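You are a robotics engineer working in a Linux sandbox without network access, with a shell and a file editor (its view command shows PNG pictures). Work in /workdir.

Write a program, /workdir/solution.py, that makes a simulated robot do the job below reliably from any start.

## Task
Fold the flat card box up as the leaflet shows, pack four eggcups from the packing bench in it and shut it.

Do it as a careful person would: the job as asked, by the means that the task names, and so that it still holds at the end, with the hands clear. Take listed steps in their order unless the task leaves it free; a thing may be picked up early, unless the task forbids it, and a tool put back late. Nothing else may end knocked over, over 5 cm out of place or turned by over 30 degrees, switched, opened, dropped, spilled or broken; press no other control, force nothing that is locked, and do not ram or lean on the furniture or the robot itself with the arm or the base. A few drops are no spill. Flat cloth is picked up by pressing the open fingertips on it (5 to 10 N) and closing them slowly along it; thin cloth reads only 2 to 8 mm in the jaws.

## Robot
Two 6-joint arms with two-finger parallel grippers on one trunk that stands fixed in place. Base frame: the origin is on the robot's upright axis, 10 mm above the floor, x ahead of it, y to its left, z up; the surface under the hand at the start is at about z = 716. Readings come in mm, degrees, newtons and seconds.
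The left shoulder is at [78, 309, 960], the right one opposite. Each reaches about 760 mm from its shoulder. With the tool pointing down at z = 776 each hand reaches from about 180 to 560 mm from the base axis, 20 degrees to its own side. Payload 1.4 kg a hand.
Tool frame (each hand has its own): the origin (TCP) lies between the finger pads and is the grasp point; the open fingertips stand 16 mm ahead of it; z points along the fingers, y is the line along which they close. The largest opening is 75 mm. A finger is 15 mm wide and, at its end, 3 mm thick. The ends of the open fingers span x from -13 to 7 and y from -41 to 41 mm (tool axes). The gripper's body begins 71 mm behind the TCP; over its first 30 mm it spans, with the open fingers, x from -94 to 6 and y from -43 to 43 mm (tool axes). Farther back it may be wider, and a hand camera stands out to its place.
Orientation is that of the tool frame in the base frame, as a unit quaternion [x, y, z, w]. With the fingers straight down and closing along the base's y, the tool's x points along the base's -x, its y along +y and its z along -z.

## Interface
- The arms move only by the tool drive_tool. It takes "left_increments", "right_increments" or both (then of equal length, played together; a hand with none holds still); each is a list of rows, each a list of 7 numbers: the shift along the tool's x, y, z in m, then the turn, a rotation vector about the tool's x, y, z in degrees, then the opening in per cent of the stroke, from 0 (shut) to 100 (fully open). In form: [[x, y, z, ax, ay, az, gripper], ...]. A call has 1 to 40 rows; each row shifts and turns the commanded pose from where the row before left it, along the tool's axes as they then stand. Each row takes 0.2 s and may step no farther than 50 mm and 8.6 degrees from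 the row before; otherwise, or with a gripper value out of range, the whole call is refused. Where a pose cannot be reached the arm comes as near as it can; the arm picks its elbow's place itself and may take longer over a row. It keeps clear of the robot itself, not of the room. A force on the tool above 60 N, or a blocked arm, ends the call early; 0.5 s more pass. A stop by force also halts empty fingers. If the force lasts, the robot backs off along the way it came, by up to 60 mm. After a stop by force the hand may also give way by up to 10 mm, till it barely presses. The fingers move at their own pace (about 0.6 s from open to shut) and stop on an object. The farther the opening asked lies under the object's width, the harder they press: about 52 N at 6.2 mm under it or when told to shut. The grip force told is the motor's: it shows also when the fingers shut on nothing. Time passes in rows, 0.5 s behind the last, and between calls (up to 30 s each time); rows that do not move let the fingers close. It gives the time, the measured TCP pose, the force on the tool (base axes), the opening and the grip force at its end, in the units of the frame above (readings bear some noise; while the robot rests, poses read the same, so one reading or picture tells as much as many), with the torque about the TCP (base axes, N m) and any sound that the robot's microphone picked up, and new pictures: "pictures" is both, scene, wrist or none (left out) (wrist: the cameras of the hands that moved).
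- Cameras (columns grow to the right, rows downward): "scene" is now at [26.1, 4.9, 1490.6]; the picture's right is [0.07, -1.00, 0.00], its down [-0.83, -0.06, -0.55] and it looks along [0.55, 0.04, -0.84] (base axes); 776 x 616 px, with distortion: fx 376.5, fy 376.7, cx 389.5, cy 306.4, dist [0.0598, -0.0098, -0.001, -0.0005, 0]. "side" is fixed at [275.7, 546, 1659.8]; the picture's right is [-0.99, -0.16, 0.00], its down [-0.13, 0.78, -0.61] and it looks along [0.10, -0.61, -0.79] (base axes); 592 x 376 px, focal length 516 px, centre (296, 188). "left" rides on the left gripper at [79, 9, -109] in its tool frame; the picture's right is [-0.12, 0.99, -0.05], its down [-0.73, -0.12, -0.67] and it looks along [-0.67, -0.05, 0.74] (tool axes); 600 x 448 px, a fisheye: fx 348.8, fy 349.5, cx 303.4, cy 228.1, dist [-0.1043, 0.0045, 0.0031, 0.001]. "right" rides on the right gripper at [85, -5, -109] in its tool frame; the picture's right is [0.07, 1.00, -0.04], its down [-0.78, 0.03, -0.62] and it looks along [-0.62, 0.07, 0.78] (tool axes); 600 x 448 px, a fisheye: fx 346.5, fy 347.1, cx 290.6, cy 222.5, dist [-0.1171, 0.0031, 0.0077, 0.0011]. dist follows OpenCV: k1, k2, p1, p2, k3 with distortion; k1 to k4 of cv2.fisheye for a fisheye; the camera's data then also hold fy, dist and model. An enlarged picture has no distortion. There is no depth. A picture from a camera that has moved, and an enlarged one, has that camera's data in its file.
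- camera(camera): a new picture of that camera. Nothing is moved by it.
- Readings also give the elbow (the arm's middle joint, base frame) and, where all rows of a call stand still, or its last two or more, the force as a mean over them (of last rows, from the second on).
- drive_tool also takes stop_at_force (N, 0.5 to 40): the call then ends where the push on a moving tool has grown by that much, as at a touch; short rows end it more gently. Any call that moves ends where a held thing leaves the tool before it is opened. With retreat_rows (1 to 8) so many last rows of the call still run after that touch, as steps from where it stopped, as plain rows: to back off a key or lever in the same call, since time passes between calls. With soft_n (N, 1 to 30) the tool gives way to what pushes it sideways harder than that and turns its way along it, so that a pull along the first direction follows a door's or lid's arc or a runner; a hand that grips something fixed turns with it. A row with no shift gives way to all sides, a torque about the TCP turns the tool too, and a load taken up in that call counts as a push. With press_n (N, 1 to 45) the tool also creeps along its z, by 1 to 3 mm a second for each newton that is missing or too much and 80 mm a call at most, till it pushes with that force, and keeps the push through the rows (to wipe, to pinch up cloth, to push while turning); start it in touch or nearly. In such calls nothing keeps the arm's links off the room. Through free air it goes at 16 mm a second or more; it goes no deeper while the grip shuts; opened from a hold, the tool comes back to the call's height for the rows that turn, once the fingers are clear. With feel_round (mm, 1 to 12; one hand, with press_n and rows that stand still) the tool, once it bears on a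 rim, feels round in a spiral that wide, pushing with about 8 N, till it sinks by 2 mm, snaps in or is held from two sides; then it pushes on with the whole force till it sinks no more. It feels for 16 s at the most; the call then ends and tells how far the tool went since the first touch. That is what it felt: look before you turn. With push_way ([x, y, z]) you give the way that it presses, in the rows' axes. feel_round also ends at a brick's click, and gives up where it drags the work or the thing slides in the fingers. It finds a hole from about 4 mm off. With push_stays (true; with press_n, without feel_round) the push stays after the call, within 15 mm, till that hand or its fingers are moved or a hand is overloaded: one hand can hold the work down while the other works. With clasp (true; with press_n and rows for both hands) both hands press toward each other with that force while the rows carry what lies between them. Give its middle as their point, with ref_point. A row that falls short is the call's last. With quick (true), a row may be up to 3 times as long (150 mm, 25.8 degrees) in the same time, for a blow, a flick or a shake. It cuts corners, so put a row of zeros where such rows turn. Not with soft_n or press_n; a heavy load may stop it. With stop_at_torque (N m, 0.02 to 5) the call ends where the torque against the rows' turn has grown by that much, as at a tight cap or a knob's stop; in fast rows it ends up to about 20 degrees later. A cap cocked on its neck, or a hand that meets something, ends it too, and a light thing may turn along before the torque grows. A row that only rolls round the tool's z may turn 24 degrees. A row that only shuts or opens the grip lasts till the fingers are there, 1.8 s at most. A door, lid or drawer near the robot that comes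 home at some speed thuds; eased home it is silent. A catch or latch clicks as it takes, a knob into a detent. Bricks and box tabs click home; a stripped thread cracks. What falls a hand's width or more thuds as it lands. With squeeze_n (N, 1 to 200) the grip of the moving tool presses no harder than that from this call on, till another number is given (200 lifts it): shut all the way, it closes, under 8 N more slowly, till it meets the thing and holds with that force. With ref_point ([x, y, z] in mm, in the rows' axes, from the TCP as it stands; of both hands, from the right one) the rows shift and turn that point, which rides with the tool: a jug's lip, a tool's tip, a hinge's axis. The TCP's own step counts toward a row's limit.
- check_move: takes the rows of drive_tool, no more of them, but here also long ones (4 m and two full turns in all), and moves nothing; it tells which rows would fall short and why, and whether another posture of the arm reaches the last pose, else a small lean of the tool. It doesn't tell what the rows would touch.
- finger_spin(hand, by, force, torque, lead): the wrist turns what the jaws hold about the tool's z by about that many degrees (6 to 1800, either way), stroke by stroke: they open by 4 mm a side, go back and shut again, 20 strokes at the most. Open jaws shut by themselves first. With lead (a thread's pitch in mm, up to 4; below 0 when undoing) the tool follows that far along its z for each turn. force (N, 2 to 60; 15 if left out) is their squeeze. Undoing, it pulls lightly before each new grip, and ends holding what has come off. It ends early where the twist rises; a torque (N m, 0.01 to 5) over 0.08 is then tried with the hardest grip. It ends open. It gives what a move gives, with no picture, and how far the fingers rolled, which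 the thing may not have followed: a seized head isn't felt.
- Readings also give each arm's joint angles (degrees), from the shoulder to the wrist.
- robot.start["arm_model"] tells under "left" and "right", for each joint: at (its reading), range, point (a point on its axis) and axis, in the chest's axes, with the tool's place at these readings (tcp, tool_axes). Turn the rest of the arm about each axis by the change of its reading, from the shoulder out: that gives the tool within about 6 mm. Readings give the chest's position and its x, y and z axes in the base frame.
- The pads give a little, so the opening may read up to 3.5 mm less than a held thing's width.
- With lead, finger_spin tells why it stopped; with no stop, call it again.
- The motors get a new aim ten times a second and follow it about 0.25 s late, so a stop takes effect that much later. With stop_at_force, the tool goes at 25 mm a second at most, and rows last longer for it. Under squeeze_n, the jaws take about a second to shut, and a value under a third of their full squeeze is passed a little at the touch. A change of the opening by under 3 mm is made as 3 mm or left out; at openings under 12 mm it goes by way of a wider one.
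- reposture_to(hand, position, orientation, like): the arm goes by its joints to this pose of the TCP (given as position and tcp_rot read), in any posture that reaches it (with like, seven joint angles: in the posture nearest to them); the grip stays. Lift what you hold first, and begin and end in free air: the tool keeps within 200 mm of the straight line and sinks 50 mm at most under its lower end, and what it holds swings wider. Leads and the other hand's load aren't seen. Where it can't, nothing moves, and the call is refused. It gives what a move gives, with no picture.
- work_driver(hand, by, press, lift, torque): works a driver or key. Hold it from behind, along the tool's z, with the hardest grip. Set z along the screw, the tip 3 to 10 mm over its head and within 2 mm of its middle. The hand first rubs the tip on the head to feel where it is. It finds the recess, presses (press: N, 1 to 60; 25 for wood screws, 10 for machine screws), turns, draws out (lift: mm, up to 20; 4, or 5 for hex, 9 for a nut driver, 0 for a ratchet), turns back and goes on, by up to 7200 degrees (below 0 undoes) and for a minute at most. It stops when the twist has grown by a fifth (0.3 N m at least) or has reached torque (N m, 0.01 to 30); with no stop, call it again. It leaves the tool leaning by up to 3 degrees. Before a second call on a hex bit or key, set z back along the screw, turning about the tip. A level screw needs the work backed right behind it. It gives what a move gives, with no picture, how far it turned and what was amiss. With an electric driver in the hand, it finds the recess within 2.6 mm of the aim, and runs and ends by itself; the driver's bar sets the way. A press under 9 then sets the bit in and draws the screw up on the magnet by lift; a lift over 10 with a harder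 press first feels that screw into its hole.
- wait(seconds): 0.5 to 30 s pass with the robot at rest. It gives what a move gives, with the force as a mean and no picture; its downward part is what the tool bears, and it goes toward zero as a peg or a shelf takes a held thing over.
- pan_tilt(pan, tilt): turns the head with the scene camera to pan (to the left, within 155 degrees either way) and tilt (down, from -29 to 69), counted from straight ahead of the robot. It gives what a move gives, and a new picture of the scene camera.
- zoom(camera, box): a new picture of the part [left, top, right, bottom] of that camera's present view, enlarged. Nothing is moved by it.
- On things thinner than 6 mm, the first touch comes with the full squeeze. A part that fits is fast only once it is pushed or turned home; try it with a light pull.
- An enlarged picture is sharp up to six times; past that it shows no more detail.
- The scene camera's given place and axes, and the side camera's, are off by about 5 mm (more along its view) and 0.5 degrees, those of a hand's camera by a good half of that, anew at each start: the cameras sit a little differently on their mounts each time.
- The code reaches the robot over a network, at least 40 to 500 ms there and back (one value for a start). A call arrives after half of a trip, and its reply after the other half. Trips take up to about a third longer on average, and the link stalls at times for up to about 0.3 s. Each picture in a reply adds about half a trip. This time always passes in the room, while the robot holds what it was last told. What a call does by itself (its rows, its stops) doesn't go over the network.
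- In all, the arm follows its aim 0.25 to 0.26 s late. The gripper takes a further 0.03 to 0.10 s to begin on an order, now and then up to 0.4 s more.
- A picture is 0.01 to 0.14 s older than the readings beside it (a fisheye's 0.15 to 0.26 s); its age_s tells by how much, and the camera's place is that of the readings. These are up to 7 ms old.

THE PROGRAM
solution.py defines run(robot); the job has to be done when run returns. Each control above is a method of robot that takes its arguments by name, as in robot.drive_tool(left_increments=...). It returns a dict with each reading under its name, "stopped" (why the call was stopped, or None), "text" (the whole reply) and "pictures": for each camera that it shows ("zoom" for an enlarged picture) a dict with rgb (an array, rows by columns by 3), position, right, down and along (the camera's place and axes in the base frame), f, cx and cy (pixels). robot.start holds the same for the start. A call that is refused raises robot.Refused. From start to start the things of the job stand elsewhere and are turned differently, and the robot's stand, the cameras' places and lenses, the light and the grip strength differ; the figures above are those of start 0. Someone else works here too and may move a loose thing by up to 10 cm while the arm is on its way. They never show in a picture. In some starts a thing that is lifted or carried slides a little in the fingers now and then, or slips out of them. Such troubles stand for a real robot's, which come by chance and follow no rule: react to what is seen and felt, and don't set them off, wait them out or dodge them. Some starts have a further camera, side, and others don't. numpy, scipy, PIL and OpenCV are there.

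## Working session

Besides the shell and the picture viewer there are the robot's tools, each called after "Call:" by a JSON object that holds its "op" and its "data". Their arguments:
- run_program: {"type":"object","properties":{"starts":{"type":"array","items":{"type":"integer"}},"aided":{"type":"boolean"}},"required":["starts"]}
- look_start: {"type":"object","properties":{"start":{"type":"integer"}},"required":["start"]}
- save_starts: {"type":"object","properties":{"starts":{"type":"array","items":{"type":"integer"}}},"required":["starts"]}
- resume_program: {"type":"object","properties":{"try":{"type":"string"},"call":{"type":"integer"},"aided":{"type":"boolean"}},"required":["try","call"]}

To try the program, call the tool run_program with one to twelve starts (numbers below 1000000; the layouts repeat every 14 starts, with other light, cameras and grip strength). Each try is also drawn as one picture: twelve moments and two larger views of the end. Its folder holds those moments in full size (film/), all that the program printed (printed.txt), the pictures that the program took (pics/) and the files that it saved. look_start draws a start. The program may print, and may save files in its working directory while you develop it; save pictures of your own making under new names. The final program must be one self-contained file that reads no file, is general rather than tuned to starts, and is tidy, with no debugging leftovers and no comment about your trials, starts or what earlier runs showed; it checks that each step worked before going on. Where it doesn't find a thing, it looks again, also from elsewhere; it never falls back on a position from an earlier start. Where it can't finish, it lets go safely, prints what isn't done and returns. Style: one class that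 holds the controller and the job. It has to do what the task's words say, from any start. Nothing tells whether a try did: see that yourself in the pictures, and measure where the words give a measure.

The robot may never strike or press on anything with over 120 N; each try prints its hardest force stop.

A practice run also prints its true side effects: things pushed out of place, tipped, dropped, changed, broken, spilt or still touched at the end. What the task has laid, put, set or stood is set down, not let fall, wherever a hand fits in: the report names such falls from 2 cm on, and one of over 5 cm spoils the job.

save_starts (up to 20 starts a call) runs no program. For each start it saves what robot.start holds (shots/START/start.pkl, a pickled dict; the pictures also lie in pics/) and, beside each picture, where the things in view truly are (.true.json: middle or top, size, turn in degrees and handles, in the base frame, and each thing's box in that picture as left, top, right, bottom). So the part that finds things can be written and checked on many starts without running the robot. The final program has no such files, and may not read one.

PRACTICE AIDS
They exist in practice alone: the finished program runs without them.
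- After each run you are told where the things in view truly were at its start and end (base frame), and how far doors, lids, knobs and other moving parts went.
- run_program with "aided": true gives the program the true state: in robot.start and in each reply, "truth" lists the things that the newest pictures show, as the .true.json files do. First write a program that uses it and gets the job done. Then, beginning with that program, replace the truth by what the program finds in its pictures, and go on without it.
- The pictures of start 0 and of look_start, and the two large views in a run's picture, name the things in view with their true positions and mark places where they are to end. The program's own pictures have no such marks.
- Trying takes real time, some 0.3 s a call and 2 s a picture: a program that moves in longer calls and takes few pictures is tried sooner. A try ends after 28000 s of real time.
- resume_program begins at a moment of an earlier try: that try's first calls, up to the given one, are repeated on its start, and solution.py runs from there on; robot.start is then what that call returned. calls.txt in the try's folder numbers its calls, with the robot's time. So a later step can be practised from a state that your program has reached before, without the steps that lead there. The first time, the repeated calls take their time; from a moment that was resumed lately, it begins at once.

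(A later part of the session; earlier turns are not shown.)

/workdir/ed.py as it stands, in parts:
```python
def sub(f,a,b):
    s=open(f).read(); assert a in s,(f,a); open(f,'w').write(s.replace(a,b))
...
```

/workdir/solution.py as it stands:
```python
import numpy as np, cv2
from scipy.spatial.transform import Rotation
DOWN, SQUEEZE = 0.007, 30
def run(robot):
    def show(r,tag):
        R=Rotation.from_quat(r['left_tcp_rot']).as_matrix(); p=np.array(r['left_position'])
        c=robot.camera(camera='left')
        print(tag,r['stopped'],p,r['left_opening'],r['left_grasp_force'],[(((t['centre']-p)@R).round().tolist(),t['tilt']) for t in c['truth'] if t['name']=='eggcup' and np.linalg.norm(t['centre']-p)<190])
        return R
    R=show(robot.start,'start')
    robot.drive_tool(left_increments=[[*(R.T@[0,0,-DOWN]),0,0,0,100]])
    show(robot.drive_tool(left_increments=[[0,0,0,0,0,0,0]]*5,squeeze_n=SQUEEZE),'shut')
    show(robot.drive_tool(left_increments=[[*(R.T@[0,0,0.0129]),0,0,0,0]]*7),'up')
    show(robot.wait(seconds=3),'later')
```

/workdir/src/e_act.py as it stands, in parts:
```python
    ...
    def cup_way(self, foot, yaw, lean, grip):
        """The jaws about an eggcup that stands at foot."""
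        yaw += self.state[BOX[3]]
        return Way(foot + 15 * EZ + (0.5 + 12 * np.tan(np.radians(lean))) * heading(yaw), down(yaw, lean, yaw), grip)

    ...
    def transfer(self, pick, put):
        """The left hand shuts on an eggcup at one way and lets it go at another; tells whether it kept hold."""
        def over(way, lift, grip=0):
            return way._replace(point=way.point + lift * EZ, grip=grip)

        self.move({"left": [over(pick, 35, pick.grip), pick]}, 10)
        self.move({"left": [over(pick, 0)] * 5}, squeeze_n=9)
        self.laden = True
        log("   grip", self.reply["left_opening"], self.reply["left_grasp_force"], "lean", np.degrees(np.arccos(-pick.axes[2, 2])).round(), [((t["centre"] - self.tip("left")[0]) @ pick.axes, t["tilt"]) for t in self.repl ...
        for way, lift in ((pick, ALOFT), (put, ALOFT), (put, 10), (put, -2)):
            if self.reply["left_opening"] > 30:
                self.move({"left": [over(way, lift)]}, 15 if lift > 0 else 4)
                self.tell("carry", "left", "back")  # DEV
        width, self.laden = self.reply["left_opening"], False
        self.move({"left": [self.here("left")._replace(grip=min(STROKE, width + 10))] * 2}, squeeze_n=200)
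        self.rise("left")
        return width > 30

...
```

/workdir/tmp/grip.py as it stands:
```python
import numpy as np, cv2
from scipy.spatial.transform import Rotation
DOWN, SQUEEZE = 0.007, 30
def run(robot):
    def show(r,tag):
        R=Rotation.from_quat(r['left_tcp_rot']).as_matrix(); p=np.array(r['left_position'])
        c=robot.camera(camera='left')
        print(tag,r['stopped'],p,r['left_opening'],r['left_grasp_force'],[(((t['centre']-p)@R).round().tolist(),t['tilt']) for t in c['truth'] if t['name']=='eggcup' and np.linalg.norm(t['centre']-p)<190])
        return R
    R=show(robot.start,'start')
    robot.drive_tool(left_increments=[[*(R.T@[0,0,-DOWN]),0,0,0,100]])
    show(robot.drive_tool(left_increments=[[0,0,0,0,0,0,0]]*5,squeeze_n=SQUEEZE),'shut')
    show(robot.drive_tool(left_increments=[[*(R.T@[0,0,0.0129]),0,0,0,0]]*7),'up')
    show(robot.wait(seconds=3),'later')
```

Call:
{"op": "resume_program", "data": {"try": "115_start240", "call": 75, "aided": true}}

```text
start 240: the program ran to its end; ended at 172 s after 8 calls; force stops 0; side effects: eggcup was dropped, not set down; picture: runs/120_start240/film.png
truly, at the start (base frame, mm): flat card box middle [516.0, -275.0, 723.0], turned -163.0 degrees; eggcup middle [452.0, 43.0, 738.0], turned 128.0 degrees; flat card box inside top [516.0, -276.0, 724.0], turned -163.0 degrees; eggcup middle [344.0, 107.0, 738.0], turned 99.0 degrees; eggcup middle [565.0, 139.0, 738.0], turned -137.0 degrees; eggcup middle [380.0, -12.0, 738.0], turned -2.0 degrees; flat card box right front ear middle [380.0, -199.0, 723.0], turned to -0.0 degrees (shut 90.0, open 0.0); flat card box inner wall middle [465.0, -113.0, 723.0], turned to -0.0 degrees (shut 90.0, open 0.0);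 flat card box wall top middle [474.0, -140.0, 723.0], turned to -0.0 degrees (shut 90.0, open 0.0); flat card box front wall middle [482.0, -168.0, 723.0], turned to -0.0 degrees (shut 90.0, open 0.0); flat card box right side middle [413.0, -307.0, 723.0], turned to -0.0 degrees (shut 90.0, open 0.0); flat card box left front ear middle [584.0, -135.0, 723.0], turned to -0.0 degrees (shut 90.0, open 0.0); flat card box left side middle [618.0, -243.0, 723.0], turned to -0.0 degrees (shut 90.0, open 0.0); flat card box right back ear middle [447.0, -413.0, 723.0], turned to 0.0 degrees (shut 90.0, open 0.0); flat card box back wall middle [549.0, -382.0, 723.0], turned to -0.0 degrees (shut 90.0, open 0.0); flat card box left back ear middle [651.0, -350.0, 723.0], turned to 0.0 degrees (shut 90.0, open 0.0)
truly, at the end (base frame, mm): flat card box middle [516.0, -275.0, 723.0], turned -163.0 degrees; eggcup middle [607.0, 286.0, 738.0], turned -120.0 degrees; flat card box inside top [516.0, -276.0, 724.0], turned -163.0 degrees; eggcup middle [604.0, 208.0, 738.0], turned 143.0 degrees; eggcup middle [597.0, 126.0, 738.0], turned 11.0 degrees; eggcup middle [210.0, 408.0, 13.0], turned -119.0 degrees; flat card box inner wall middle [465.0, -113.0, 723.0], turned to -0.0 degrees (shut 90.0, open 0.0); flat card box wall top middle [474.0, -140.0, 723.0], turned to -0.0 degrees (shut 90.0, open 0.0); flat card box right front ear middle [380.0, -199.0, 723.0], turned to -0.0 degrees (shut 90.0, open 0.0); flat card box front wall middle [482.0, -168.0, 723.0], turned to -0.0 degrees (shut 90.0, open 0.0); flat card box left front ear middle [584.0, -135.0, 723.0], turned to -0.0 degrees (shut 90.0, open 0.0); flat card box right back ear middle [447.0, -413.0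, 723.0], turned to 0.0 degrees (shut 90.0, open 0.0); flat card box right lid wing middle [490.0, -516.0, 723.0], turned to 0.0 degrees (shut 90.0, open 0.0); flat card box right side middle [413.0, -307.0, 723.0], turned to -0.0 degrees (shut 90.0, open 0.0)
truly, parts that move: flat card box right front ear turns from 90 (shut) to 0 (open) degrees: -0 at the start, -0 to -0 on the way, -0 at the end; flat card box inner wall turns from 90 (shut) to 0 (open) degrees: -0 at the start, -0 to -0 on the way, -0 at the end; flat card box wall top turns from 90 (shut) to 0 (open) degrees: -0 at the start, -0 to -0 on the way, -0 at the end; flat card box front wall turns from 90 (shut) to 0 (open) degrees: -0 at the start, -0 to -0 on the way, -0 at the end; flat card box right side turns from 90 (shut) to 0 (open) degrees: -0 at the start, -0 to -0 on the way, -0 at the end; flat card box left front ear turns from 90 (shut) to 0 (open) degrees: -0 at the start, -0 to -0 on the way, -0 at the end; flat card box left side turns from 90 (shut) to 0 (open) degrees: -0 at the start, -0 to -0 on the way, -0 at the end; flat card box right back ear turns from 90 (shut) to 0 (open) degrees: 0 at the start, 0 to 0 on the way, 0 at the end
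start None [340.2  93.5 756.3] 75.1 0.1 [([9.0, 15.0, 15.0], 0)]
shut None [339.   94.1 748.2] 46.7 28.9 [([3.0, 13.0, 9.0], 0)]
up None [335.6  98.4 828.9] 41.5 0.0 [([83.0, -28.0, 45.0], 150)]
later None [337.9  97.1 832.7] 0.0 39.4 []
```

```bash
cd /workdir; sed 's/^DOWN.*/DOWN, SQUEEZE = 0.0, 4/' tmp/grip.py > solution.py
```

```text
(no output)
```

Call:
{"op": "resume_program", "data": {"try": "115_start240", "call": 75, "aided": true}}

```text
start 240: the program ran to its end; ended at 173 s after 8 calls; force stops 0; side effects: eggcup is still touched; picture: runs/121_start240/film.png
truly, at the start (base frame, mm): flat card box middle [516.0, -275.0, 723.0], turned -163.0 degrees; eggcup middle [452.0, 43.0, 738.0], turned 128.0 degrees; flat card box inside top [516.0, -276.0, 724.0], turned -163.0 degrees; eggcup middle [344.0, 107.0, 738.0], turned 99.0 degrees; eggcup middle [565.0, 139.0, 738.0], turned -137.0 degrees; eggcup middle [380.0, -12.0, 738.0], turned -2.0 degrees; flat card box right front ear middle [380.0, -199.0, 723.0], turned to -0.0 degrees (shut 90.0, open 0.0); flat card box inner wall middle [465.0, -113.0, 723.0], turned to -0.0 degrees (shut 90.0, open 0.0); flat card box wall top middle [474.0, -140.0, 723.0], turned to -0.0 degrees (shut 90.0, open 0.0); flat card box front wall middle [482.0, -168.0, 723.0], turned to -0.0 degrees (shut 90.0, open 0.0); flat card box right side middle [413.0, -307.0, 723.0], turned to -0.0 degrees (shut 90.0, open 0.0); flat card box left front ear middle [584.0, -135.0, 723.0], turned to -0.0 degrees (shut 90.0, open 0.0); flat card box left side middle [618.0, -243.0, 723.0], turned to -0.0 degrees (shut 90.0, open 0.0); flat card box right back ear middle [447.0, -413.0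, 723.0], turned to 0.0 degrees (shut 90.0, open 0.0); flat card box back wall middle [549.0, -382.0, 723.0], turned to -0.0 degrees (shut 90.0, open 0.0); flat card box left back ear middle [651.0, -350.0, 723.0], turned to 0.0 degrees (shut 90.0, open 0.0)
truly, at the end (base frame, mm): flat card box middle [516.0, -275.0, 723.0], turned -163.0 degrees; eggcup middle [607.0, 286.0, 738.0], turned -120.0 degrees; flat card box inside top [516.0, -276.0, 724.0], turned -163.0 degrees; eggcup middle [604.0, 208.0, 738.0], turned 143.0 degrees; eggcup middle [597.0, 126.0, 738.0], turned 11.0 degrees; eggcup middle [340.0, 110.0, 818.0], turned 99.0 degrees; flat card box inner wall middle [465.0, -113.0, 723.0], turned to -0.0 degrees (shut 90.0, open 0.0); flat card box wall top middle [474.0, -140.0, 723.0], turned to -0.0 degrees (shut 90.0, open 0.0); flat card box right front ear middle [380.0, -199.0, 723.0], turned to -0.0 degrees (shut 90.0, open 0.0); flat card box front wall middle [482.0, -168.0, 723.0], turned to -0.0 degrees (shut 90.0, open 0.0); flat card box left front ear middle [584.0, -135.0, 723.0], turned to -0.0 degrees (shut 90.0, open 0.0); flat card box right back ear middle [447.0, -413.0, 723.0], turned to 0.0 degrees (shut 90.0, open 0.0); flat card box right lid wing middle [490.0, -516.0, 723.0], turned to 0.0 degrees (shut 90.0, open 0.0); flat card box right side middle [413.0, -307.0, 723.0], turned to -0.0 degrees (shut 90.0, open 0.0)
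truly, parts that move: flat card box right front ear turns from 90 (shut) to 0 (open) degrees: -0 at the start, -0 to -0 on the way, -0 at the end; flat card box inner wall turns from 90 (shut) to 0 (open) degrees: -0 at the start, -0 to -0 on the way, -0 at the end; flat card box wall top turns from 90 (shut) to 0 (open) degrees: -0 at the start, -0 to -0 on the way, -0 at the end; flat card box front wall turns from 90 (shut) to 0 (open) degrees: -0 at the start, -0 to -0 on the way, -0 at the end; flat card box right side turns from 90 (shut) to 0 (open) degrees: -0 at the start, -0 to -0 on the way, -0 at the end; flat card box left front ear turns from 90 (shut) to 0 (open) degrees: -0 at the start, -0 to -0 on the way, -0 at the end; flat card box left side turns from 90 (shut) to 0 (open) degrees: -0 at the start, -0 to -0 on the way, -0 at the end; flat card box right back ear turns from 90 (shut) to 0 (open) degrees: 0 at the start, 0 to 0 on the way, 0 at the end
start None [340.2  93.5 756.3] 75.1 0.1 [([9.0, 15.0, 15.0], 0)]
shut None [339.7  95.1 754.8] 47.0 5.8 [([8.0, 13.0, 14.0], 0)]
up None [336.6  98.3 836.3] 47.0 5.7 [([9.0, 13.0, 16.0], 1)]
later None [336.4  98.4 836.2] 47.0 6.0 [([9.0, 13.0, 16.0], 1)]
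```

```bash
cd /workdir; sed 's/^DOWN.*/DOWN, SQUEEZE = 0.005, 4/' tmp/grip.py > solution.py
```

```text
(no output)
```

Call:
{"op": "resume_program", "data": {"try": "115_start240", "call": 75, "aided": true}}

```text
start 240: the program ran to its end; ended at 173 s after 8 calls; force stops 0; side effects: none; picture: runs/122_start240/film.png
truly, at the start (base frame, mm): flat card box middle [516.0, -275.0, 723.0], turned -163.0 degrees; eggcup middle [452.0, 43.0, 738.0], turned 128.0 degrees; flat card box inside top [516.0, -276.0, 724.0], turned -163.0 degrees; eggcup middle [344.0, 107.0, 738.0], turned 99.0 degrees; eggcup middle [565.0, 139.0, 738.0], turned -137.0 degrees; eggcup middle [380.0, -12.0, 738.0], turned -2.0 degrees; flat card box right front ear middle [380.0, -199.0, 723.0], turned to -0.0 degrees (shut 90.0, open 0.0); flat card box inner wall middle [465.0, -113.0, 723.0], turned to -0.0 degrees (shut 90.0, open 0.0); flat card box wall top middle [474.0, -140.0, 723.0], turned to -0.0 degrees (shut 90.0, open 0.0); flat card box front wall middle [482.0, -168.0, 723.0], turned to -0.0 degrees (shut 90.0, open 0.0); flat card box right side middle [413.0, -307.0, 723.0], turned to -0.0 degrees (shut 90.0, open 0.0); flat card box left front ear middle [584.0, -135.0, 723.0], turned to -0.0 degrees (shut 90.0, open 0.0); flat card box left side middle [618.0, -243.0, 723.0], turned to -0.0 degrees (shut 90.0, open 0.0); flat card box right back ear middle [447.0, -413.0, 723.0], turned to 0.0 degrees (shut 90.0, open 0.0); flat card box back wall middle [549.0, -382.0, 723.0], turned to -0.0 degrees (shut 90.0, open 0.0); flat card box left back ear middle [651.0, -350.0, 723.0], turned to 0.0 degrees (shut 90.0, open 0.0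)
truly, at the end (base frame, mm): flat card box middle [516.0, -275.0, 723.0], turned -163.0 degrees; eggcup middle [607.0, 286.0, 738.0], turned -120.0 degrees; flat card box inside top [516.0, -276.0, 724.0], turned -163.0 degrees; eggcup middle [604.0, 208.0, 738.0], turned 143.0 degrees; eggcup middle [597.0, 126.0, 738.0], turned 11.0 degrees; eggcup middle [334.0, 111.0, 738.0], turned 88.0 degrees; flat card box inner wall middle [465.0, -113.0, 723.0], turned to -0.0 degrees (shut 90.0, open 0.0); flat card box wall top middle [474.0, -140.0, 723.0], turned to -0.0 degrees (shut 90.0, open 0.0); flat card box right front ear middle [380.0, -199.0, 723.0], turned to -0.0 degrees (shut 90.0, open 0.0); flat card box front wall middle [482.0, -168.0, 723.0], turned to -0.0 degrees (shut 90.0, open 0.0); flat card box left front ear middle [584.0, -135.0, 723.0], turned to -0.0 degrees (shut 90.0, open 0.0); flat card box right back ear middle [447.0, -413.0, 723.0], turned to 0.0 degrees (shut 90.0, open 0.0); flat card box right lid wing middle [490.0, -516.0, 723.0], turned to 0.0 degrees (shut 90.0, open 0.0); flat card box right side middle [413.0, -307.0, 723.0], turned to -0.0 degrees (shut 90.0, open 0.0)
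truly, parts that move: flat card box right front ear turns from 90 (shut) to 0 (open) degrees: -0 at the start, -0 to -0 on the way, -0 at the end; flat card box inner wall turns from 90 (shut) to 0 (open) degrees: -0 at the start, -0 to -0 on the way, -0 at the end; flat card box wall top turns from 90 (shut) to 0 (open) degrees: -0 at the start, -0 to -0 on the way, -0 at the end; flat card box front wall turns from 90 (shut) to 0 (open) degrees: -0 at the start, -0 to -0 on the way, -0 at the end; flat card box right side turns from 90 (shut) to 0 (open) degrees: -0 at the start, -0 to -0 on the way, -0 at the end; flat card box left front ear turns from 90 (shut) to 0 (open) degrees: -0 at the start, -0 to -0 on the way, -0 at the end; flat card box left side turns from 90 (shut) to 0 (open) degrees: -0 at the start, -0 to -0 on the way, -0 at the end; flat card box right back ear turns from 90 (shut) to 0 (open) degrees: 0 at the start, 0 to 0 on the way, 0 at the end
start None [340.2  93.5 756.3] 75.1 0.1 [([9.0, 15.0, 15.0], 0)]
shut None [339.8  94.3 750.2] 47.3 5.6 [([5.0, 13.0, 11.0], 0)]
up stopped in row 7 (left hand): the held thing left the tool; the commanded pose is now the measured one [337.   97.9 821.2] 29.0 0.0 [([49.0, 15.0, 67.0], 0)]
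later None [336.6  98.  821.1] 0.0 8.2 [([48.0, 15.0, 67.0], 0)]
```

```bash
cd /workdir; sed -n '862,868p' runs/115_start243/calls.txt | tr '\n' ';'; sed 's/^DOWN.*/DOWN, SQUEEZE = 0.0, 9/' tmp/grip.py > solution.py
```

```text
862 2117.2 s drive_tool;863 2118.0 s drive_tool;864 2118.1 s camera;865 2120.1 s drive_tool;866 2123.4 s drive_tool;867 2125.9 s drive_tool;868 2126.7 s reposture_to;
```

Call:
{"op": "resume_program", "data": {"try": "115_start240", "call": 75, "aided": true}}

```text
start 240: the program ran to its end; ended at 173 s after 8 calls; force stops 0; side effects: eggcup is still touched; picture: runs/123_start240/film.png
truly, at the start (base frame, mm): flat card box middle [516.0, -275.0, 723.0], turned -163.0 degrees; eggcup middle [452.0, 43.0, 738.0], turned 128.0 degrees; flat card box inside top [516.0, -276.0, 724.0], turned -163.0 degrees; eggcup middle [344.0, 107.0, 738.0], turned 99.0 degrees; eggcup middle [565.0, 139.0, 738.0], turned -137.0 degrees; eggcup middle [380.0, -12.0, 738.0], turned -2.0 degrees; flat card box right front ear middle [380.0, -199.0, 723.0], turned to -0.0 degrees (shut 90.0, open 0.0); flat card box inner wall middle [465.0, -113.0, 723.0], turned to -0.0 degrees (shut 90.0, open 0.0); flat card box wall top middle [474.0, -140.0, 723.0], turned to -0.0 degrees (shut 90.0, open 0.0); flat card box front wall middle [482.0, -168.0, 723.0], turned to -0.0 degrees (shut 90.0, open 0.0); flat card box right side middle [413.0, -307.0, 723.0], turned to -0.0 degrees (shut 90.0, open 0.0); flat card box left front ear middle [584.0, -135.0, 723.0], turned to -0.0 degrees (shut 90.0, open 0.0); flat card box left side middle [618.0, -243.0, 723.0], turned to -0.0 degrees (shut 90.0, open 0.0); flat card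 box right back ear middle [447.0, -413.0, 723.0], turned to 0.0 degrees (shut 90.0, open 0.0); flat card box back wall middle [549.0, -382.0, 723.0], turned to -0.0 degrees (shut 90.0, open 0.0); flat card box left back ear middle [651.0, -350.0, 723.0], turned to 0.0 degrees (shut 90.0, open 0.0)
truly, at the end (base frame, mm): flat card box middle [516.0, -275.0, 723.0], turned -163.0 degrees; eggcup middle [607.0, 286.0, 738.0], turned -120.0 degrees; flat card box inside top [516.0, -276.0, 724.0], turned -163.0 degrees; eggcup middle [604.0, 208.0, 738.0], turned 143.0 degrees; eggcup middle [597.0, 126.0, 738.0], turned 11.0 degrees; eggcup middle [340.0, 110.0, 818.0], turned 99.0 degrees; flat card box inner wall middle [465.0, -113.0, 723.0], turned to -0.0 degrees (shut 90.0, open 0.0); flat card box wall top middle [474.0, -140.0, 723.0], turned to -0.0 degrees (shut 90.0, open 0.0); flat card box right front ear middle [380.0, -199.0, 723.0], turned to -0.0 degrees (shut 90.0, open 0.0); flat card box front wall middle [482.0, -168.0, 723.0], turned to -0.0 degrees (shut 90.0, open 0.0); flat card box left front ear middle [584.0, -135.0, 723.0], turned to -0.0 degrees (shut 90.0, open 0.0); flat card box right back ear middle [447.0, -413.0, 723.0], turned to 0.0 degrees (shut 90.0, open 0.0); flat card box right lid wing middle [490.0, -516.0, 723.0], turned to 0.0 degrees (shut 90.0, open 0.0); flat card box right side middle [413.0, -307.0, 723.0], turned to -0.0 degrees (shut 90.0, open 0.0)
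truly, parts that move: flat card box right front ear turns from 90 (shut) to 0 (open) degrees: -0 at the start, -0 to -0 on the way, -0 at the end; flat card box inner wall turns from 90 (shut) to 0 (open) degrees: -0 at the start, -0 to -0 on the way, -0 at the end; flat card box wall top turns from 90 (shut) to 0 (open) degrees: -0 at the start, -0 to -0 on the way, -0 at the end; flat card box front wall turns from 90 (shut) to 0 (open) degrees: -0 at the start, -0 to -0 on the way, -0 at the end; flat card box right side turns from 90 (shut) to 0 (open) degrees: -0 at the start, -0 to -0 on the way, -0 at the end; flat card box left front ear turns from 90 (shut) to 0 (open) degrees: -0 at the start, -0 to -0 on the way, -0 at the end; flat card box left side turns from 90 (shut) to 0 (open) degrees: -0 at the start, -0 to -0 on the way, -0 at the end; flat card box right back ear turns from 90 (shut) to 0 (open) degrees: 0 at the start, 0 to 0 on the way, 0 at the end
start None [340.2  93.5 756.3] 75.1 0.1 [([9.0, 15.0, 15.0], 0)]
shut None [339.4  94.8 754.8] 47.0 9.8 [([7.0, 14.0, 15.0], 0)]
up None [335.9  98.7 836.1] 47.0 10.0 [([8.0, 12.0, 16.0], 2)]
later None [335.9  98.7 836.1] 47.0 9.4 [([8.0, 12.0, 16.0], 2)]
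```

```bash
cd /workdir; cat runs/121_start240/calls.txt | tr '\n' ';'; cat > tmp/e.py <<'EOF'
from ed import *
sub(E,'''[over(pick, 0)] * 5}, squeeze_n=9)
''','''[over(pick, 0)] * 8}, squeeze_n=4)             # a hard grip flings an eggcup that slips
''')
sub(E,'Way(foot + 15 * EZ + (0.5 + 12 * np.tan','Way(foot + 13 * EZ + (0.5 + 13 * np.tan')
EOF
./py tmp/e.py; grep -n 'squeeze_n=4' src/e_act.py; ./mk.sh
```

```text
1 0.9 s reposture_to;2 1.8 s reposture_to;3 7.6 s drive_tool;4 12.8 s drive_tool;5 14.3 s pan_tilt;6 16.8 s zoom;7 21.9 s drive_tool;8 23.3 s drive_tool;9 23.6 s camera;10 23.9 s zoom;11 24.2 s zoom;12 27.9 s drive_tool;13 28.2 s camera;14 32.2 s drive_tool;15 32.5 s camera;16 34.8 s drive_tool;17 35.0 s camera;18 38.2 s drive_tool;19 38.4 s camera;20 40.3 s drive_tool;21 40.5 s camera;22 42.7 s drive_tool;23 43.0 s camera;24 44.9 s drive_tool;25 51.7 s drive_tool;26 57.9 s drive_tool;27 58.1 s camera;28 61.7 s drive_tool;29 61.9 s camera;30 64.1 s drive_tool;31 64.3 s camera;32 68.9 s drive_tool;33 69.2 s camera;34 70.9 s drive_tool;35 77.7 s drive_tool;36 78.9 s pan_tilt;37 79.3 s zoom;38 81.5 s pan_tilt;39 87.4 s drive_tool;40 88.3 s drive_tool;41 88.6 s camera;42 90.9 s drive_tool;43 94.7 s drive_tool;44 96.8 s drive_tool;45 99.8 s drive_tool;46 101.7 s drive_tool;47 103.2 s drive_tool;48 104.6 s drive_tool;49 106.5 s drive_tool;50 109.5 s drive_tool;51 110.5 s drive_tool;52 110.7 s camera;53 113.0 s drive_tool;54 116.8 s drive_tool;55 118.9 s drive_tool;56 122.9 s drive_tool;57 124.8 s drive_tool;58 126.2 s drive_tool;59 127.3 s drive_tool;60 129.3 s drive_tool;61 132.4 s drive_tool;62 133.4 s drive_tool;63 133.6 s camera;64 135.9 s drive_tool;65 139.5 s drive_tool;66 141.6 s drive_tool;67 146.0 s drive_tool;68 147.9 s drive_tool;69 149.3 s drive_tool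;70 150.4 s drive_tool;71 152.3 s drive_tool;72 157.4 s drive_tool;73 158.4 s drive_tool;74 158.6 s camera;75 160.9 s drive_tool;76 161.1 s camera;77 162.2 s drive_tool;78 165.9 s drive_tool;79 166.2 s camera;80 168.4 s drive_tool;81 168.7 s camera;82 172.5 s wait;83 172.7 s camera;555:        self.move({"left": [over(pick, 0)] * 8}, squeeze_n=4)             # a hard grip flings an eggcup that slips
```

Call:
{"op": "run_program", "data": {"starts": [243,257,271,285,245,259,240,254], "aided": true}}

```text
start 243: the simulator could not run this start; take another

start 257: the program ran to its end; ended at 1942 s after 646 calls; force stops 0; side effects: none; picture: runs/124_start257/film.png
truly, at the start (base frame, mm): flat card box middle [358.0, -174.0, 717.0], turned -148.0 degrees; eggcup middle [311.0, 59.0, 733.0], turned -15.0 degrees; flat card box inside top [359.0, -175.0, 718.0], turned -148.0 degrees; eggcup middle [422.0, 51.0, 733.0], turned 126.0 degrees; eggcup middle [281.0, 148.0, 733.0], turned 67.0 degrees; eggcup middle [370.0, 160.0, 733.0], turned -125.0 degrees; flat card box front wall middle [299.0, -78.0, 717.0], turned to -0.0 degrees (shut 90.0, open 0.0); flat card box wall top middle [284.0, -53.0, 717.0], turned to -0.0 degrees (shut 90.0, open 0.0); flat card box inner wall middle [269.0, -29.0, 717.0], turned to -0.0 degrees (shut 90.0, open 0.0); flat card box right front ear middle [208.0, -134.0, 717.0], turned to -0.0 degrees (shut 90.0, open 0.0); flat card box right side middle [267.0, -230.0, 717.0], turned to 0.0 degrees (shut 90.0, open 0.0); flat card box left front ear middle [390.0, -22.0, 717.0], turned to -0.0 degrees (shut 90.0, open 0.0); flat card box left side middle [449.0, -117.0, 717.0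], turned to -0.0 degrees (shut 90.0, open 0.0); flat card box back wall middle [417.0, -269.0, 717.0], turned to -0.0 degrees (shut 90.0, open 0.0); flat card box right back ear middle [326.0, -325.0, 717.0], turned to 0.0 degrees (shut 90.0, open 0.0); flat card box left back ear middle [508.0, -212.0, 717.0], turned to 0.0 degrees (shut 90.0, open 0.0)
truly, at the end (base frame, mm): flat card box middle [384.0, -3.0, 717.0], turned 179.0 degrees; eggcup middle [423.0, 28.0, 736.0], turned 156.0 degrees; flat card box inside top [384.0, -5.0, 718.0], turned 179.0 degrees; eggcup middle [423.0, -39.0, 736.0], turned -106.0 degrees; eggcup middle [349.0, -40.0, 736.0], turned 19.0 degrees; eggcup middle [350.0, 28.0, 736.0], turned 140.0 degrees; paperweight middle [193.0, 787.0, 761.0], turned 21.0 degrees; folded green t-shirt middle [143.0, 785.0, 745.0]; folded green t-shirt middle [151.0, 783.0, 725.0]; saucer middle [427.0, 740.0, 728.0], turned 53.0 degrees
truly, parts that move: flat card box front wall turns from 90 (shut) to 0 (open) degrees: -0 at the start, -0.1 to 90.6 on the way, 89.5 at the end; flat card box wall top turns from 90 (shut) to 0 (open) degrees: -0 at the start, -0 to 84.4 on the way, 82.8 at the end; flat card box inner wall turns from 90 (shut) to 0 (open) degrees: -0 at the start, -0 to 126.9 on the way, 96.3 at the end; flat card box right front ear turns from 90 (shut) to 0 (open) degrees: -0 at the start, -68.5 to 147.5 on the way, 89.6 at the end; flat card box right side turns from 90 (shut) to 0 (open) degrees: 0 at the start, 0 to 157.9 on the way, 89.5 at the end; flat card box left front ear turns from 90 (shut) to 0 (open) degrees: -0 at the start, -27.9 to 149.2 on the way, 89.6 at the end; flat card box left side turns from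 90 (shut) to 0 (open) degrees: -0 at the start, -0 to 146.6 on the way, 89 at the end; flat card box back wall turns from 90 (shut) to 0 (open) degrees: -0 at the start, -1.2 to 90.5 on the way, 89.2 at the end

start 271: the program ran to its end; ended at 1649 s after 621 calls; force stops 0; side effects: none; picture: runs/124_start271/film.png
truly, at the start (base frame, mm): flat card box middle [358.0, -174.0, 717.0], turned -148.0 degrees; eggcup middle [311.0, 59.0, 733.0], turned -15.0 degrees; flat card box inside top [359.0, -175.0, 718.0], turned -148.0 degrees; eggcup middle [422.0, 51.0, 733.0], turned 126.0 degrees; eggcup middle [281.0, 148.0, 733.0], turned 67.0 degrees; eggcup middle [370.0, 160.0, 733.0], turned -125.0 degrees; flat card box left side middle [449.0, -117.0, 717.0], turned to -0.0 degrees (shut 90.0, open 0.0); flat card box front wall middle [299.0, -78.0, 717.0], turned to -0.0 degrees (shut 90.0, open 0.0); flat card box left front ear middle [390.0, -22.0, 717.0], turned to -0.0 degrees (shut 90.0, open 0.0); flat card box wall top middle [284.0, -54.0, 717.0], turned to -0.0 degrees (shut 90.0, open 0.0); flat card box inner wall middle [269.0, -29.0, 717.0], turned to -0.0 degrees (shut 90.0, open 0.0); flat card box right side middle [267.0, -230.0, 717.0], turned to 0.0 degrees (shut 90.0, open 0.0); flat card box back wall middle [417.0, -269.0, 717.0], turned to -0.0 degrees (shut 90.0, open 0.0); flat card box left back ear middle [508.0, -212.0, 717.0], turned to 0.0 degrees (shut 90.0, open 0.0); flat card box right front ear middle [208.0, -134.0, 717.0], turned to -0.0 degrees (shut 90.0, open 0.0); flat card box right back ear middle [326.0, -325.0, 717.0], turned to 0.0 degrees (shut 90.0, open 0.0)
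truly, at the end (base frame, mm): flat card box middle [368.0, -13.0, 717.0], turned 179.0 degrees; eggcup middle [407.0, -52.0, 736.0], turned 157.0 degrees; flat card box inside top [368.0, -15.0, 718.0], turned 179.0 degrees; eggcup middle [407.0, 17.0, 736.0], turned -78.0 degrees; eggcup middle [334.0, -50.0, 736.0], turned 30.0 degrees; eggcup middle [333.0, 19.0, 736.0], turned 141.0 degrees; folded green t-shirt middle [143.0, 785.0, 745.0]; folded green t-shirt middle [151.0, 783.0, 725.0]; saucer middle [428.0, 740.0, 728.0], turned 53.0 degrees
truly, parts that move: flat card box left side turns from 90 (shut) to 0 (open) degrees: -0 at the start, -0 to 146.9 on the way, 88.8 at the end; flat card box front wall turns from 90 (shut) to 0 (open) degrees: -0 at the start, -0.1 to 90.6 on the way, 89.5 at the end; flat card box left front ear turns from 90 (shut) to 0 (open) degrees: -0 at the start, -28.1 to 146 on the way, 89.6 at the end; flat card box wall top turns from 90 (shut) to 0 (open) degrees: -0 at the start, -0 to 81.3 on the way, 80.4 at the end; flat card box inner wall turns from 90 (shut) to 0 (open) degrees: -0 at the start, -0 to 123.4 on the way, 98.7 at the end; flat card box right side turns from 90 (shut) to 0 (open) degrees: 0 at the start, 0 to 158 on the way, 90.9 at the end; flat card box back wall turns from 90 (shut) to 0 (open) degrees: -0 at the start, -0.7 to 90.5 on the way, 87.7 at the end; flat card box left back ear turns from 90 (shut) to 0 (open) degrees: 0 at the start, -28.1 to 155.4 on the way, 89.7 at the end

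start 285: the program ran to its end; ended at 1694 s after 610 calls; force stops 0; side effects: none; picture: runs/124_start285/film.png
truly, at the start (base frame, mm): flat card box middle [358.0, -174.0, 717.0], turned -148.0 degrees; eggcup middle [311.0, 59.0, 733.0], turned -15.0 degrees; flat card box inside top [359.0, -175.0, 718.0], turned -148.0 degrees; eggcup middle [422.0, 51.0, 733.0], turned 126.0 degrees; eggcup middle [281.0, 148.0, 733.0], turned 67.0 degrees; eggcup middle [370.0, 160.0, 733.0], turned -125.0 degrees; flat card box front wall middle [299.0, -78.0, 717.0], turned to -0.0 degrees (shut 90.0, open 0.0); flat card box right side middle [267.0, -230.0, 717.0], turned to 0.0 degrees (shut 90.0, open 0.0); flat card box right front ear middle [208.0, -134.0, 717.0], turned to -0.0 degrees (shut 90.0, open 0.0); flat card box wall top middle [284.0, -53.0, 717.0], turned to -0.0 degrees (shut 90.0, open 0.0); flat card box inner wall middle [269.0, -29.0, 717.0], turned to -0.0 degrees (shut 90.0, open 0.0); flat card box left side middle [449.0, -117.0, 717.0], turned to -0.0 degrees (shut 90.0, open 0.0); flat card box left front ear middle [390.0, -22.0, 717.0], turned to -0.0 degrees (shut 90.0, open 0.0); flat card box back wall middle [417.0, -269.0, 717.0], turned to -0.0 degrees (shut 90.0, open 0.0); flat card box right back ear middle [326.0, -325.0, 717.0], turned to 0.0 degrees (shut 90.0, open 0.0); flat card box left back ear middle [508.0, -212.0, 717.0], turned to 0.0 degrees (shut 90.0, open 0.0)
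truly, at the end (base frame, mm): flat card box middle [384.0, -4.0, 717.0], turned 179.0 degrees; eggcup middle [423.0, 28.0, 736.0], turned 156.0 degrees; flat card box inside top [383.0, -6.0, 718.0], turned 179.0 degrees; eggcup middle [423.0, -40.0, 736.0], turned -94.0 degrees; eggcup middle [350.0, -39.0, 736.0], turned 29.0 degrees; eggcup middle [350.0, 28.0, 736.0], turned 142.0 degrees; paperweight middle [193.0, 787.0, 761.0], turned 21.0 degrees; folded green t-shirt middle [143.0, 785.0, 745.0]; folded green t-shirt middle [151.0, 783.0, 725.0]; saucer middle [427.0, 740.0, 728.0], turned 53.0 degrees
truly, parts that move: flat card box front wall turns from 90 (shut) to 0 (open) degrees: -0 at the start, -0.1 to 90.6 on the way, 89.5 at the end; flat card box right side turns from 90 (shut) to 0 (open) degrees: 0 at the start, 0 to 158 on the way, 89.7 at the end; flat card box right front ear turns from 90 (shut) to 0 (open) degrees: -0 at the start, -69.1 to 147.6 on the way, 89.6 at the end; flat card box wall top turns from 90 (shut) to 0 (open) degrees: -0 at the start, -0 to 86 on the way, 84.4 at the end; flat card box inner wall turns from 90 (shut) to 0 (open) degrees: -0 at the start, -0 to 126.2 on the way, 94.7 at the end; flat card box left side turns from 90 (shut) to 0 (open) degrees: -0 at the start, -0 to 146.2 on the way, 89 at the end; flat card box left front ear turns from 90 (shut) to 0 (open) degrees: -0 at the start, -27.9 to 147 on the way, 89.6 at the end; flat card box back wall turns from 90 (shut) to 0 (open) degrees: -0 at the start, -1.1 to 90.5 on the way, 87.7 at the end

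start 245: the program ran to its end; ended at 1988 s after 728 calls; force stops 0; side effects: none; picture: runs/124_start245/film.png
truly, at the start (base frame, mm): flat card box middle [410.0, -264.0, 732.0], turned -178.0 degrees; eggcup middle [476.0, -15.0, 748.0], turned 152.0 degrees; flat card box inside top [410.0, -265.0, 733.0], turned -178.0 degrees; eggcup middle [283.0, -34.0, 748.0], turned 6.0 degrees; eggcup middle [377.0, 135.0, 748.0], turned 31.0 degrees; eggcup middle [589.0, 118.0, 748.0], turned -136.0 degrees; flat card box front wall middle [405.0, -151.0, 732.0], turned to -0.0 degrees (shut 90.0, open 0.0); flat card box wall top middle [404.0, -122.0, 732.0], turned to -0.0 degrees (shut 90.0, open 0.0); flat card box right front ear middle [299.0, -156.0, 732.0], turned to -0.0 degrees (shut 90.0, open 0.0); flat card box inner wall middle [403.0, -94.0, 732.0], turned to -0.0 degrees (shut 90.0, open 0.0); flat card box right side middle [303.0, -268.0, 732.0], turned to -0.0 degrees (shut 90.0, open 0.0); flat card box left front ear middle [512.0, -147.0, 732.0], turned to -0.0 degrees (shut 90.0, open 0.0); flat card box left side middle [517.0, -259.0, 732.0], turned to -0.0 degrees (shut 90.0, open 0.0); flat card box back wall middle [415.0, -376.0, 732.0], turned to -0.0 degrees (shut 90.0, open 0.0); flat card box right back ear middle [308.0, -380.0, 732.0], turned to 0.0 degrees (shut 90.0, open 0.0); flat card box left back ear middle [522.0, -371.0, 732.0], turned to 0.0 degrees (shut 90.0, open 0.0)
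truly, at the end (base frame, mm): flat card box middle [401.0, -4.0, 732.0], turned 179.0 degrees; eggcup middle [439.0, 28.0, 751.0], turned -157.0 degrees; flat card box inside top [400.0, -6.0, 733.0], turned 179.0 degrees; eggcup middle [365.0, -40.0, 751.0], turned 60.0 degrees; eggcup middle [365.0, 27.0, 751.0], turned 84.0 degrees; eggcup middle [437.0, -44.0, 751.0], turned -122.0 degrees; paperweight middle [295.0, 743.0, 777.0], turned 3.0 degrees; folded green t-shirt middle [248.0, 757.0, 759.0]; folded green t-shirt middle [254.0, 752.0, 740.0]; saucer middle [523.0, 752.0, 743.0], turned 12.0 degrees
truly, parts that move: flat card box front wall turns from 90 (shut) to 0 (open) degrees: -0 at the start, -0.1 to 90.6 on the way, 89.4 at the end; flat card box wall top turns from 90 (shut) to 0 (open) degrees: -0 at the start, -0.4 to 89.7 on the way, 88.1 at the end; flat card box right front ear turns from 90 (shut) to 0 (open) degrees: -0 at the start, -37 to 153 on the way, 89.6 at the end; flat card box inner wall turns from 90 (shut) to 0 (open) degrees: -0 at the start, -0 to 125.3 on the way, 91.1 at the end; flat card box right side turns from 90 (shut) to 0 (open) degrees: -0 at the start, -0 to 149 on the way, 89.7 at the end; flat card box left front ear turns from 90 (shut) to 0 (open) degrees: -0 at the start, -70.3 to 147.9 on the way, 89.6 at the end; flat card box left side turns from 90 (shut) to 0 (open) degrees: -0 at the start, -0 to 158.5 on the way, 89.2 at the end; flat card box back wall turns from 90 (shut) to 0 (open) degrees: -0 at the start, -1.2 to 90.5 on the way, 87.7 at the end

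start 259: the program ran to its end; ended at 2129 s after 790 calls; force stops 0; side effects: none; picture: runs/124_start259/film.png
truly, at the start (base frame, mm): flat card box middle [410.0, -264.0, 732.0], turned -178.0 degrees; eggcup middle [476.0, -15.0, 748.0], turned 152.0 degrees; flat card box inside top [410.0, -265.0, 733.0], turned -178.0 degrees; eggcup middle [283.0, -34.0, 748.0], turned 6.0 degrees; eggcup middle [377.0, 135.0, 748.0], turned 31.0 degrees; eggcup middle [589.0, 118.0, 748.0], turned -136.0 degrees; flat card box right front ear middle [299.0, -156.0, 732.0], turned to -0.0 degrees (shut 90.0, open 0.0); flat card box front wall middle [405.0, -151.0, 732.0], turned to -0.0 degrees (shut 90.0, open 0.0); flat card box wall top middle [404.0, -122.0, 732.0], turned to -0.0 degrees (shut 90.0, open 0.0); flat card box inner wall middle [403.0, -94.0, 732.0], turned to -0.0 degrees (shut 90.0, open 0.0); flat card box right side middle [303.0, -268.0, 732.0], turned to -0.0 degrees (shut 90.0, open 0.0); flat card box left front ear middle [512.0, -147.0, 732.0], turned to -0.0 degrees (shut 90.0, open 0.0); flat card box right back ear middle [308.0, -380.0, 732.0], turned to 0.0 degrees (shut 90.0, open 0.0); flat card box left side middle [517.0, -259.0, 732.0], turned to -0.0 degrees (shut 90.0, open 0.0); flat card box back wall middle [415.0, -376.0, 732.0], turned to -0.0 degrees (shut 90.0, open 0.0); paperweight middle [295.0, 743.0, 777.0], turned 3.0 degrees
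truly, at the end (base frame, mm): flat card box middle [380.0, 9.0, 732.0], turned 178.0 degrees; eggcup middle [600.0, 297.0, 748.0], turned -178.0 degrees; flat card box inside top [380.0, 7.0, 733.0], turned 178.0 degrees; eggcup middle [598.0, 220.0, 748.0], turned 46.0 degrees; eggcup middle [658.0, 153.0, 748.0], turned 58.0 degrees; eggcup middle [589.0, 118.0, 748.0], turned -136.0 degrees; paperweight middle [295.0, 743.0, 777.0], turned 3.0 degrees; folded green t-shirt middle [248.0, 757.0, 759.0]; folded green t-shirt middle [254.0, 752.0, 740.0]; flat card box lid flap middle [367.0, -306.0, 780.0], turned to 23.1 degrees (shut 90.0, open 0.0); flat card box right lid wing middle [276.0, -206.0, 763.0], turned to 22.8 degrees (shut 90.0, open 0.0); saucer middle [523.0, 752.0, 743.0], turned 12.0 degrees
truly, parts that move: flat card box right front ear turns from 90 (shut) to 0 (open) degrees: -0 at the start, -69.3 to 148.3 on the way, 89.6 at the end; flat card box front wall turns from 90 (shut) to 0 (open) degrees: -0 at the start, -0.1 to 90.5 on the way, 89.4 at the end; flat card box wall top turns from 90 (shut) to 0 (open) degrees: -0 at the start, -0.3 to 89.5 on the way, 87.7 at the end; flat card box inner wall turns from 90 (shut) to 0 (open) degrees: -0 at the start, -0.1 to 128.7 on the way, 91.5 at the end; flat card box right side turns from 90 (shut) to 0 (open) degrees: -0 at the start, -0 to 158.1 on the way, 91.4 at the end; flat card box left front ear turns from 90 (shut) to 0 (open) degrees: -0 at the start, -39.5 to 151.1 on the way, 89.6 at the end; flat card box right back ear turns from 90 (shut) to 0 (open) degrees: 0 at the start, -69.2 to 148.6 on the way, 86.1 at the end; flat card box left side turns from 90 (shut) to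 0 (open) degrees: -0 at the start, -0 to 150.3 on the way, 89.1 at the end

start 240: the program ran to its end; ended at 1822 s after 661 calls; force stops 0; side effects: none; picture: runs/124_start240/film.png
truly, at the start (base frame, mm): flat card box middle [516.0, -275.0, 723.0], turned -163.0 degrees; eggcup middle [452.0, 43.0, 738.0], turned 128.0 degrees; flat card box inside top [516.0, -276.0, 724.0], turned -163.0 degrees; eggcup middle [344.0, 107.0, 738.0], turned 99.0 degrees; eggcup middle [565.0, 139.0, 738.0], turned -137.0 degrees; eggcup middle [380.0, -12.0, 738.0], turned -2.0 degrees; flat card box right front ear middle [380.0, -199.0, 723.0], turned to -0.0 degrees (shut 90.0, open 0.0); flat card box inner wall middle [465.0, -113.0, 723.0], turned to -0.0 degrees (shut 90.0, open 0.0); flat card box wall top middle [474.0, -140.0, 723.0], turned to -0.0 degrees (shut 90.0, open 0.0); flat card box front wall middle [482.0, -168.0, 723.0], turned to -0.0 degrees (shut 90.0, open 0.0); flat card box right side middle [413.0, -307.0, 723.0], turned to -0.0 degrees (shut 90.0, open 0.0); flat card box left front ear middle [584.0, -135.0, 723.0], turned to -0.0 degrees (shut 90.0, open 0.0); flat card box left side middle [618.0, -243.0, 723.0], turned to -0.0 degrees (shut 90.0, open 0.0); flat card box right back ear middle [447.0, -413.0, 723.0], turned to 0.0 degrees (shut 90.0, open 0.0); flat card box back wall middle [549.0, -382.0, 723.0], turned to -0.0 degrees (shut 90.0, open 0.0); flat card box left back ear middle [651.0, -350.0, 723.0], turned to 0.0 degrees (shut 90.0, open 0.0)
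truly, at the end (base frame, mm): flat card box middle [397.0, -9.0, 723.0], turned 178.0 degrees; eggcup middle [361.0, -44.0, 741.0], turned -119.0 degrees; flat card box inside top [397.0, -11.0, 724.0], turned 178.0 degrees; eggcup middle [435.0, 21.0, 741.0], turned 156.0 degrees; eggcup middle [432.0, -48.0, 741.0], turned 28.0 degrees; eggcup middle [361.0, 25.0, 741.0], turned 132.0 degrees; paperweight middle [301.0, 673.0, 767.0], turned -51.0 degrees; folded green t-shirt middle [284.0, 720.0, 751.0]; folded green t-shirt middle [284.0, 711.0, 731.0]
truly, parts that move: flat card box right front ear turns from 90 (shut) to 0 (open) degrees: -0 at the start, -61.1 to 150.6 on the way, 89.6 at the end; flat card box inner wall turns from 90 (shut) to 0 (open) degrees: -0 at the start, -0.1 to 125.4 on the way, 99.6 at the end; flat card box wall top turns from 90 (shut) to 0 (open) degrees: -0 at the start, -0.2 to 81 on the way, 79.5 at the end; flat card box front wall turns from 90 (shut) to 0 (open) degrees: -0 at the start, -0.1 to 90.5 on the way, 89.5 at the end; flat card box right side turns from 90 (shut) to 0 (open) degrees: -0 at the start, -0 to 155.8 on the way, 89.7 at the end; flat card box left front ear turns from 90 (shut) to 0 (open) degrees: -0 at the start, -54.7 to 143.7 on the way, 89.6 at the end; flat card box left side turns from 90 (shut) to 0 (open) degrees: -0 at the start, -0 to 154.6 on the way, 89.4 at the end; flat card box right back ear turns from 90 (shut) to 0 (open) degrees: 0 at the start, -61.1 to 148 on the way, 89.7 at the end

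start 254: the program ran to its end; ended at 1701 s after 659 calls; force stops 0; side effects: none; picture: runs/124_start254/film.png
truly, at the start (base frame, mm): flat card box middle [516.0, -275.0, 723.0], turned -163.0 degrees; eggcup middle [452.0, 43.0, 738.0], turned 128.0 degrees; flat card box inside top [516.0, -276.0, 724.0], turned -163.0 degrees; eggcup middle [344.0, 107.0, 738.0], turned 99.0 degrees; eggcup middle [565.0, 139.0, 738.0], turned -137.0 degrees; eggcup middle [380.0, -12.0, 738.0], turned -2.0 degrees; flat card box right front ear middle [380.0, -199.0, 723.0], turned to -0.0 degrees (shut 90.0, open 0.0); flat card box inner wall middle [465.0, -113.0, 723.0], turned to -0.0 degrees (shut 90.0, open 0.0); flat card box wall top middle [474.0, -140.0, 723.0], turned to -0.0 degrees (shut 90.0, open 0.0); flat card box front wall middle [482.0, -168.0, 723.0], turned to -0.0 degrees (shut 90.0, open 0.0); flat card box right side middle [413.0, -307.0, 723.0], turned to -0.0 degrees (shut 90.0, open 0.0); flat card box left front ear middle [584.0, -135.0, 723.0], turned to -0.0 degrees (shut 90.0, open 0.0); flat card box right back ear middle [447.0, -413.0, 723.0], turned to 0.0 degrees (shut 90.0, open 0.0); flat card box left side middle [618.0, -243.0, 723.0], turned to -0.0 degrees (shut 90.0, open 0.0); flat card box back wall middle [549.0, -382.0, 723.0], turned to -0.0 degrees (shut 90.0, open 0.0); flat card box left back ear middle [651.0, -350.0, 723.0], turned to 0.0 degrees (shut 90.0, open 0.0)
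truly, at the end (base frame, mm): flat card box middle [394.0, 6.0, 723.0], turned 177.0 degrees; eggcup middle [358.0, -27.0, 741.0], turned -120.0 degrees; flat card box inside top [394.0, 4.0, 724.0], turned 177.0 degrees; eggcup middle [433.0, 35.0, 741.0], turned 158.0 degrees; eggcup middle [431.0, -33.0, 741.0], turned 27.0 degrees; eggcup middle [361.0, 43.0, 741.0], turned 129.0 degrees; paperweight middle [301.0, 673.0, 767.0], turned -51.0 degrees; folded green t-shirt middle [284.0, 720.0, 751.0]; folded green t-shirt middle [284.0, 711.0, 731.0]
truly, parts that move: flat card box right front ear turns from 90 (shut) to 0 (open) degrees: -0 at the start, -41.6 to 146.6 on the way, 89.6 at the end; flat card box inner wall turns from 90 (shut) to 0 (open) degrees: -0 at the start, -0 to 127.1 on the way, 99.1 at the end; flat card box wall top turns from 90 (shut) to 0 (open) degrees: -0 at the start, -0 to 81.5 on the way, 80 at the end; flat card box front wall turns from 90 (shut) to 0 (open) degrees: -0 at the start, -0.1 to 90.6 on the way, 89.5 at the end; flat card box right side turns from 90 (shut) to 0 (open) degrees: -0 at the start, -0 to 150.2 on the way, 89.7 at the end; flat card box left front ear turns from 90 (shut) to 0 (open) degrees: -0 at the start, -56 to 144.3 on the way, 89.6 at the end; flat card box right back ear turns from 90 (shut) to 0 (open) degrees: 0 at the start, -41.6 to 147.3 on the way, 89.5 at the end; flat card box left side turns from 90 (shut) to 0 (open) degrees: -0 at the start, -0 to 154.9 on the way, 88.9 at the end
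```

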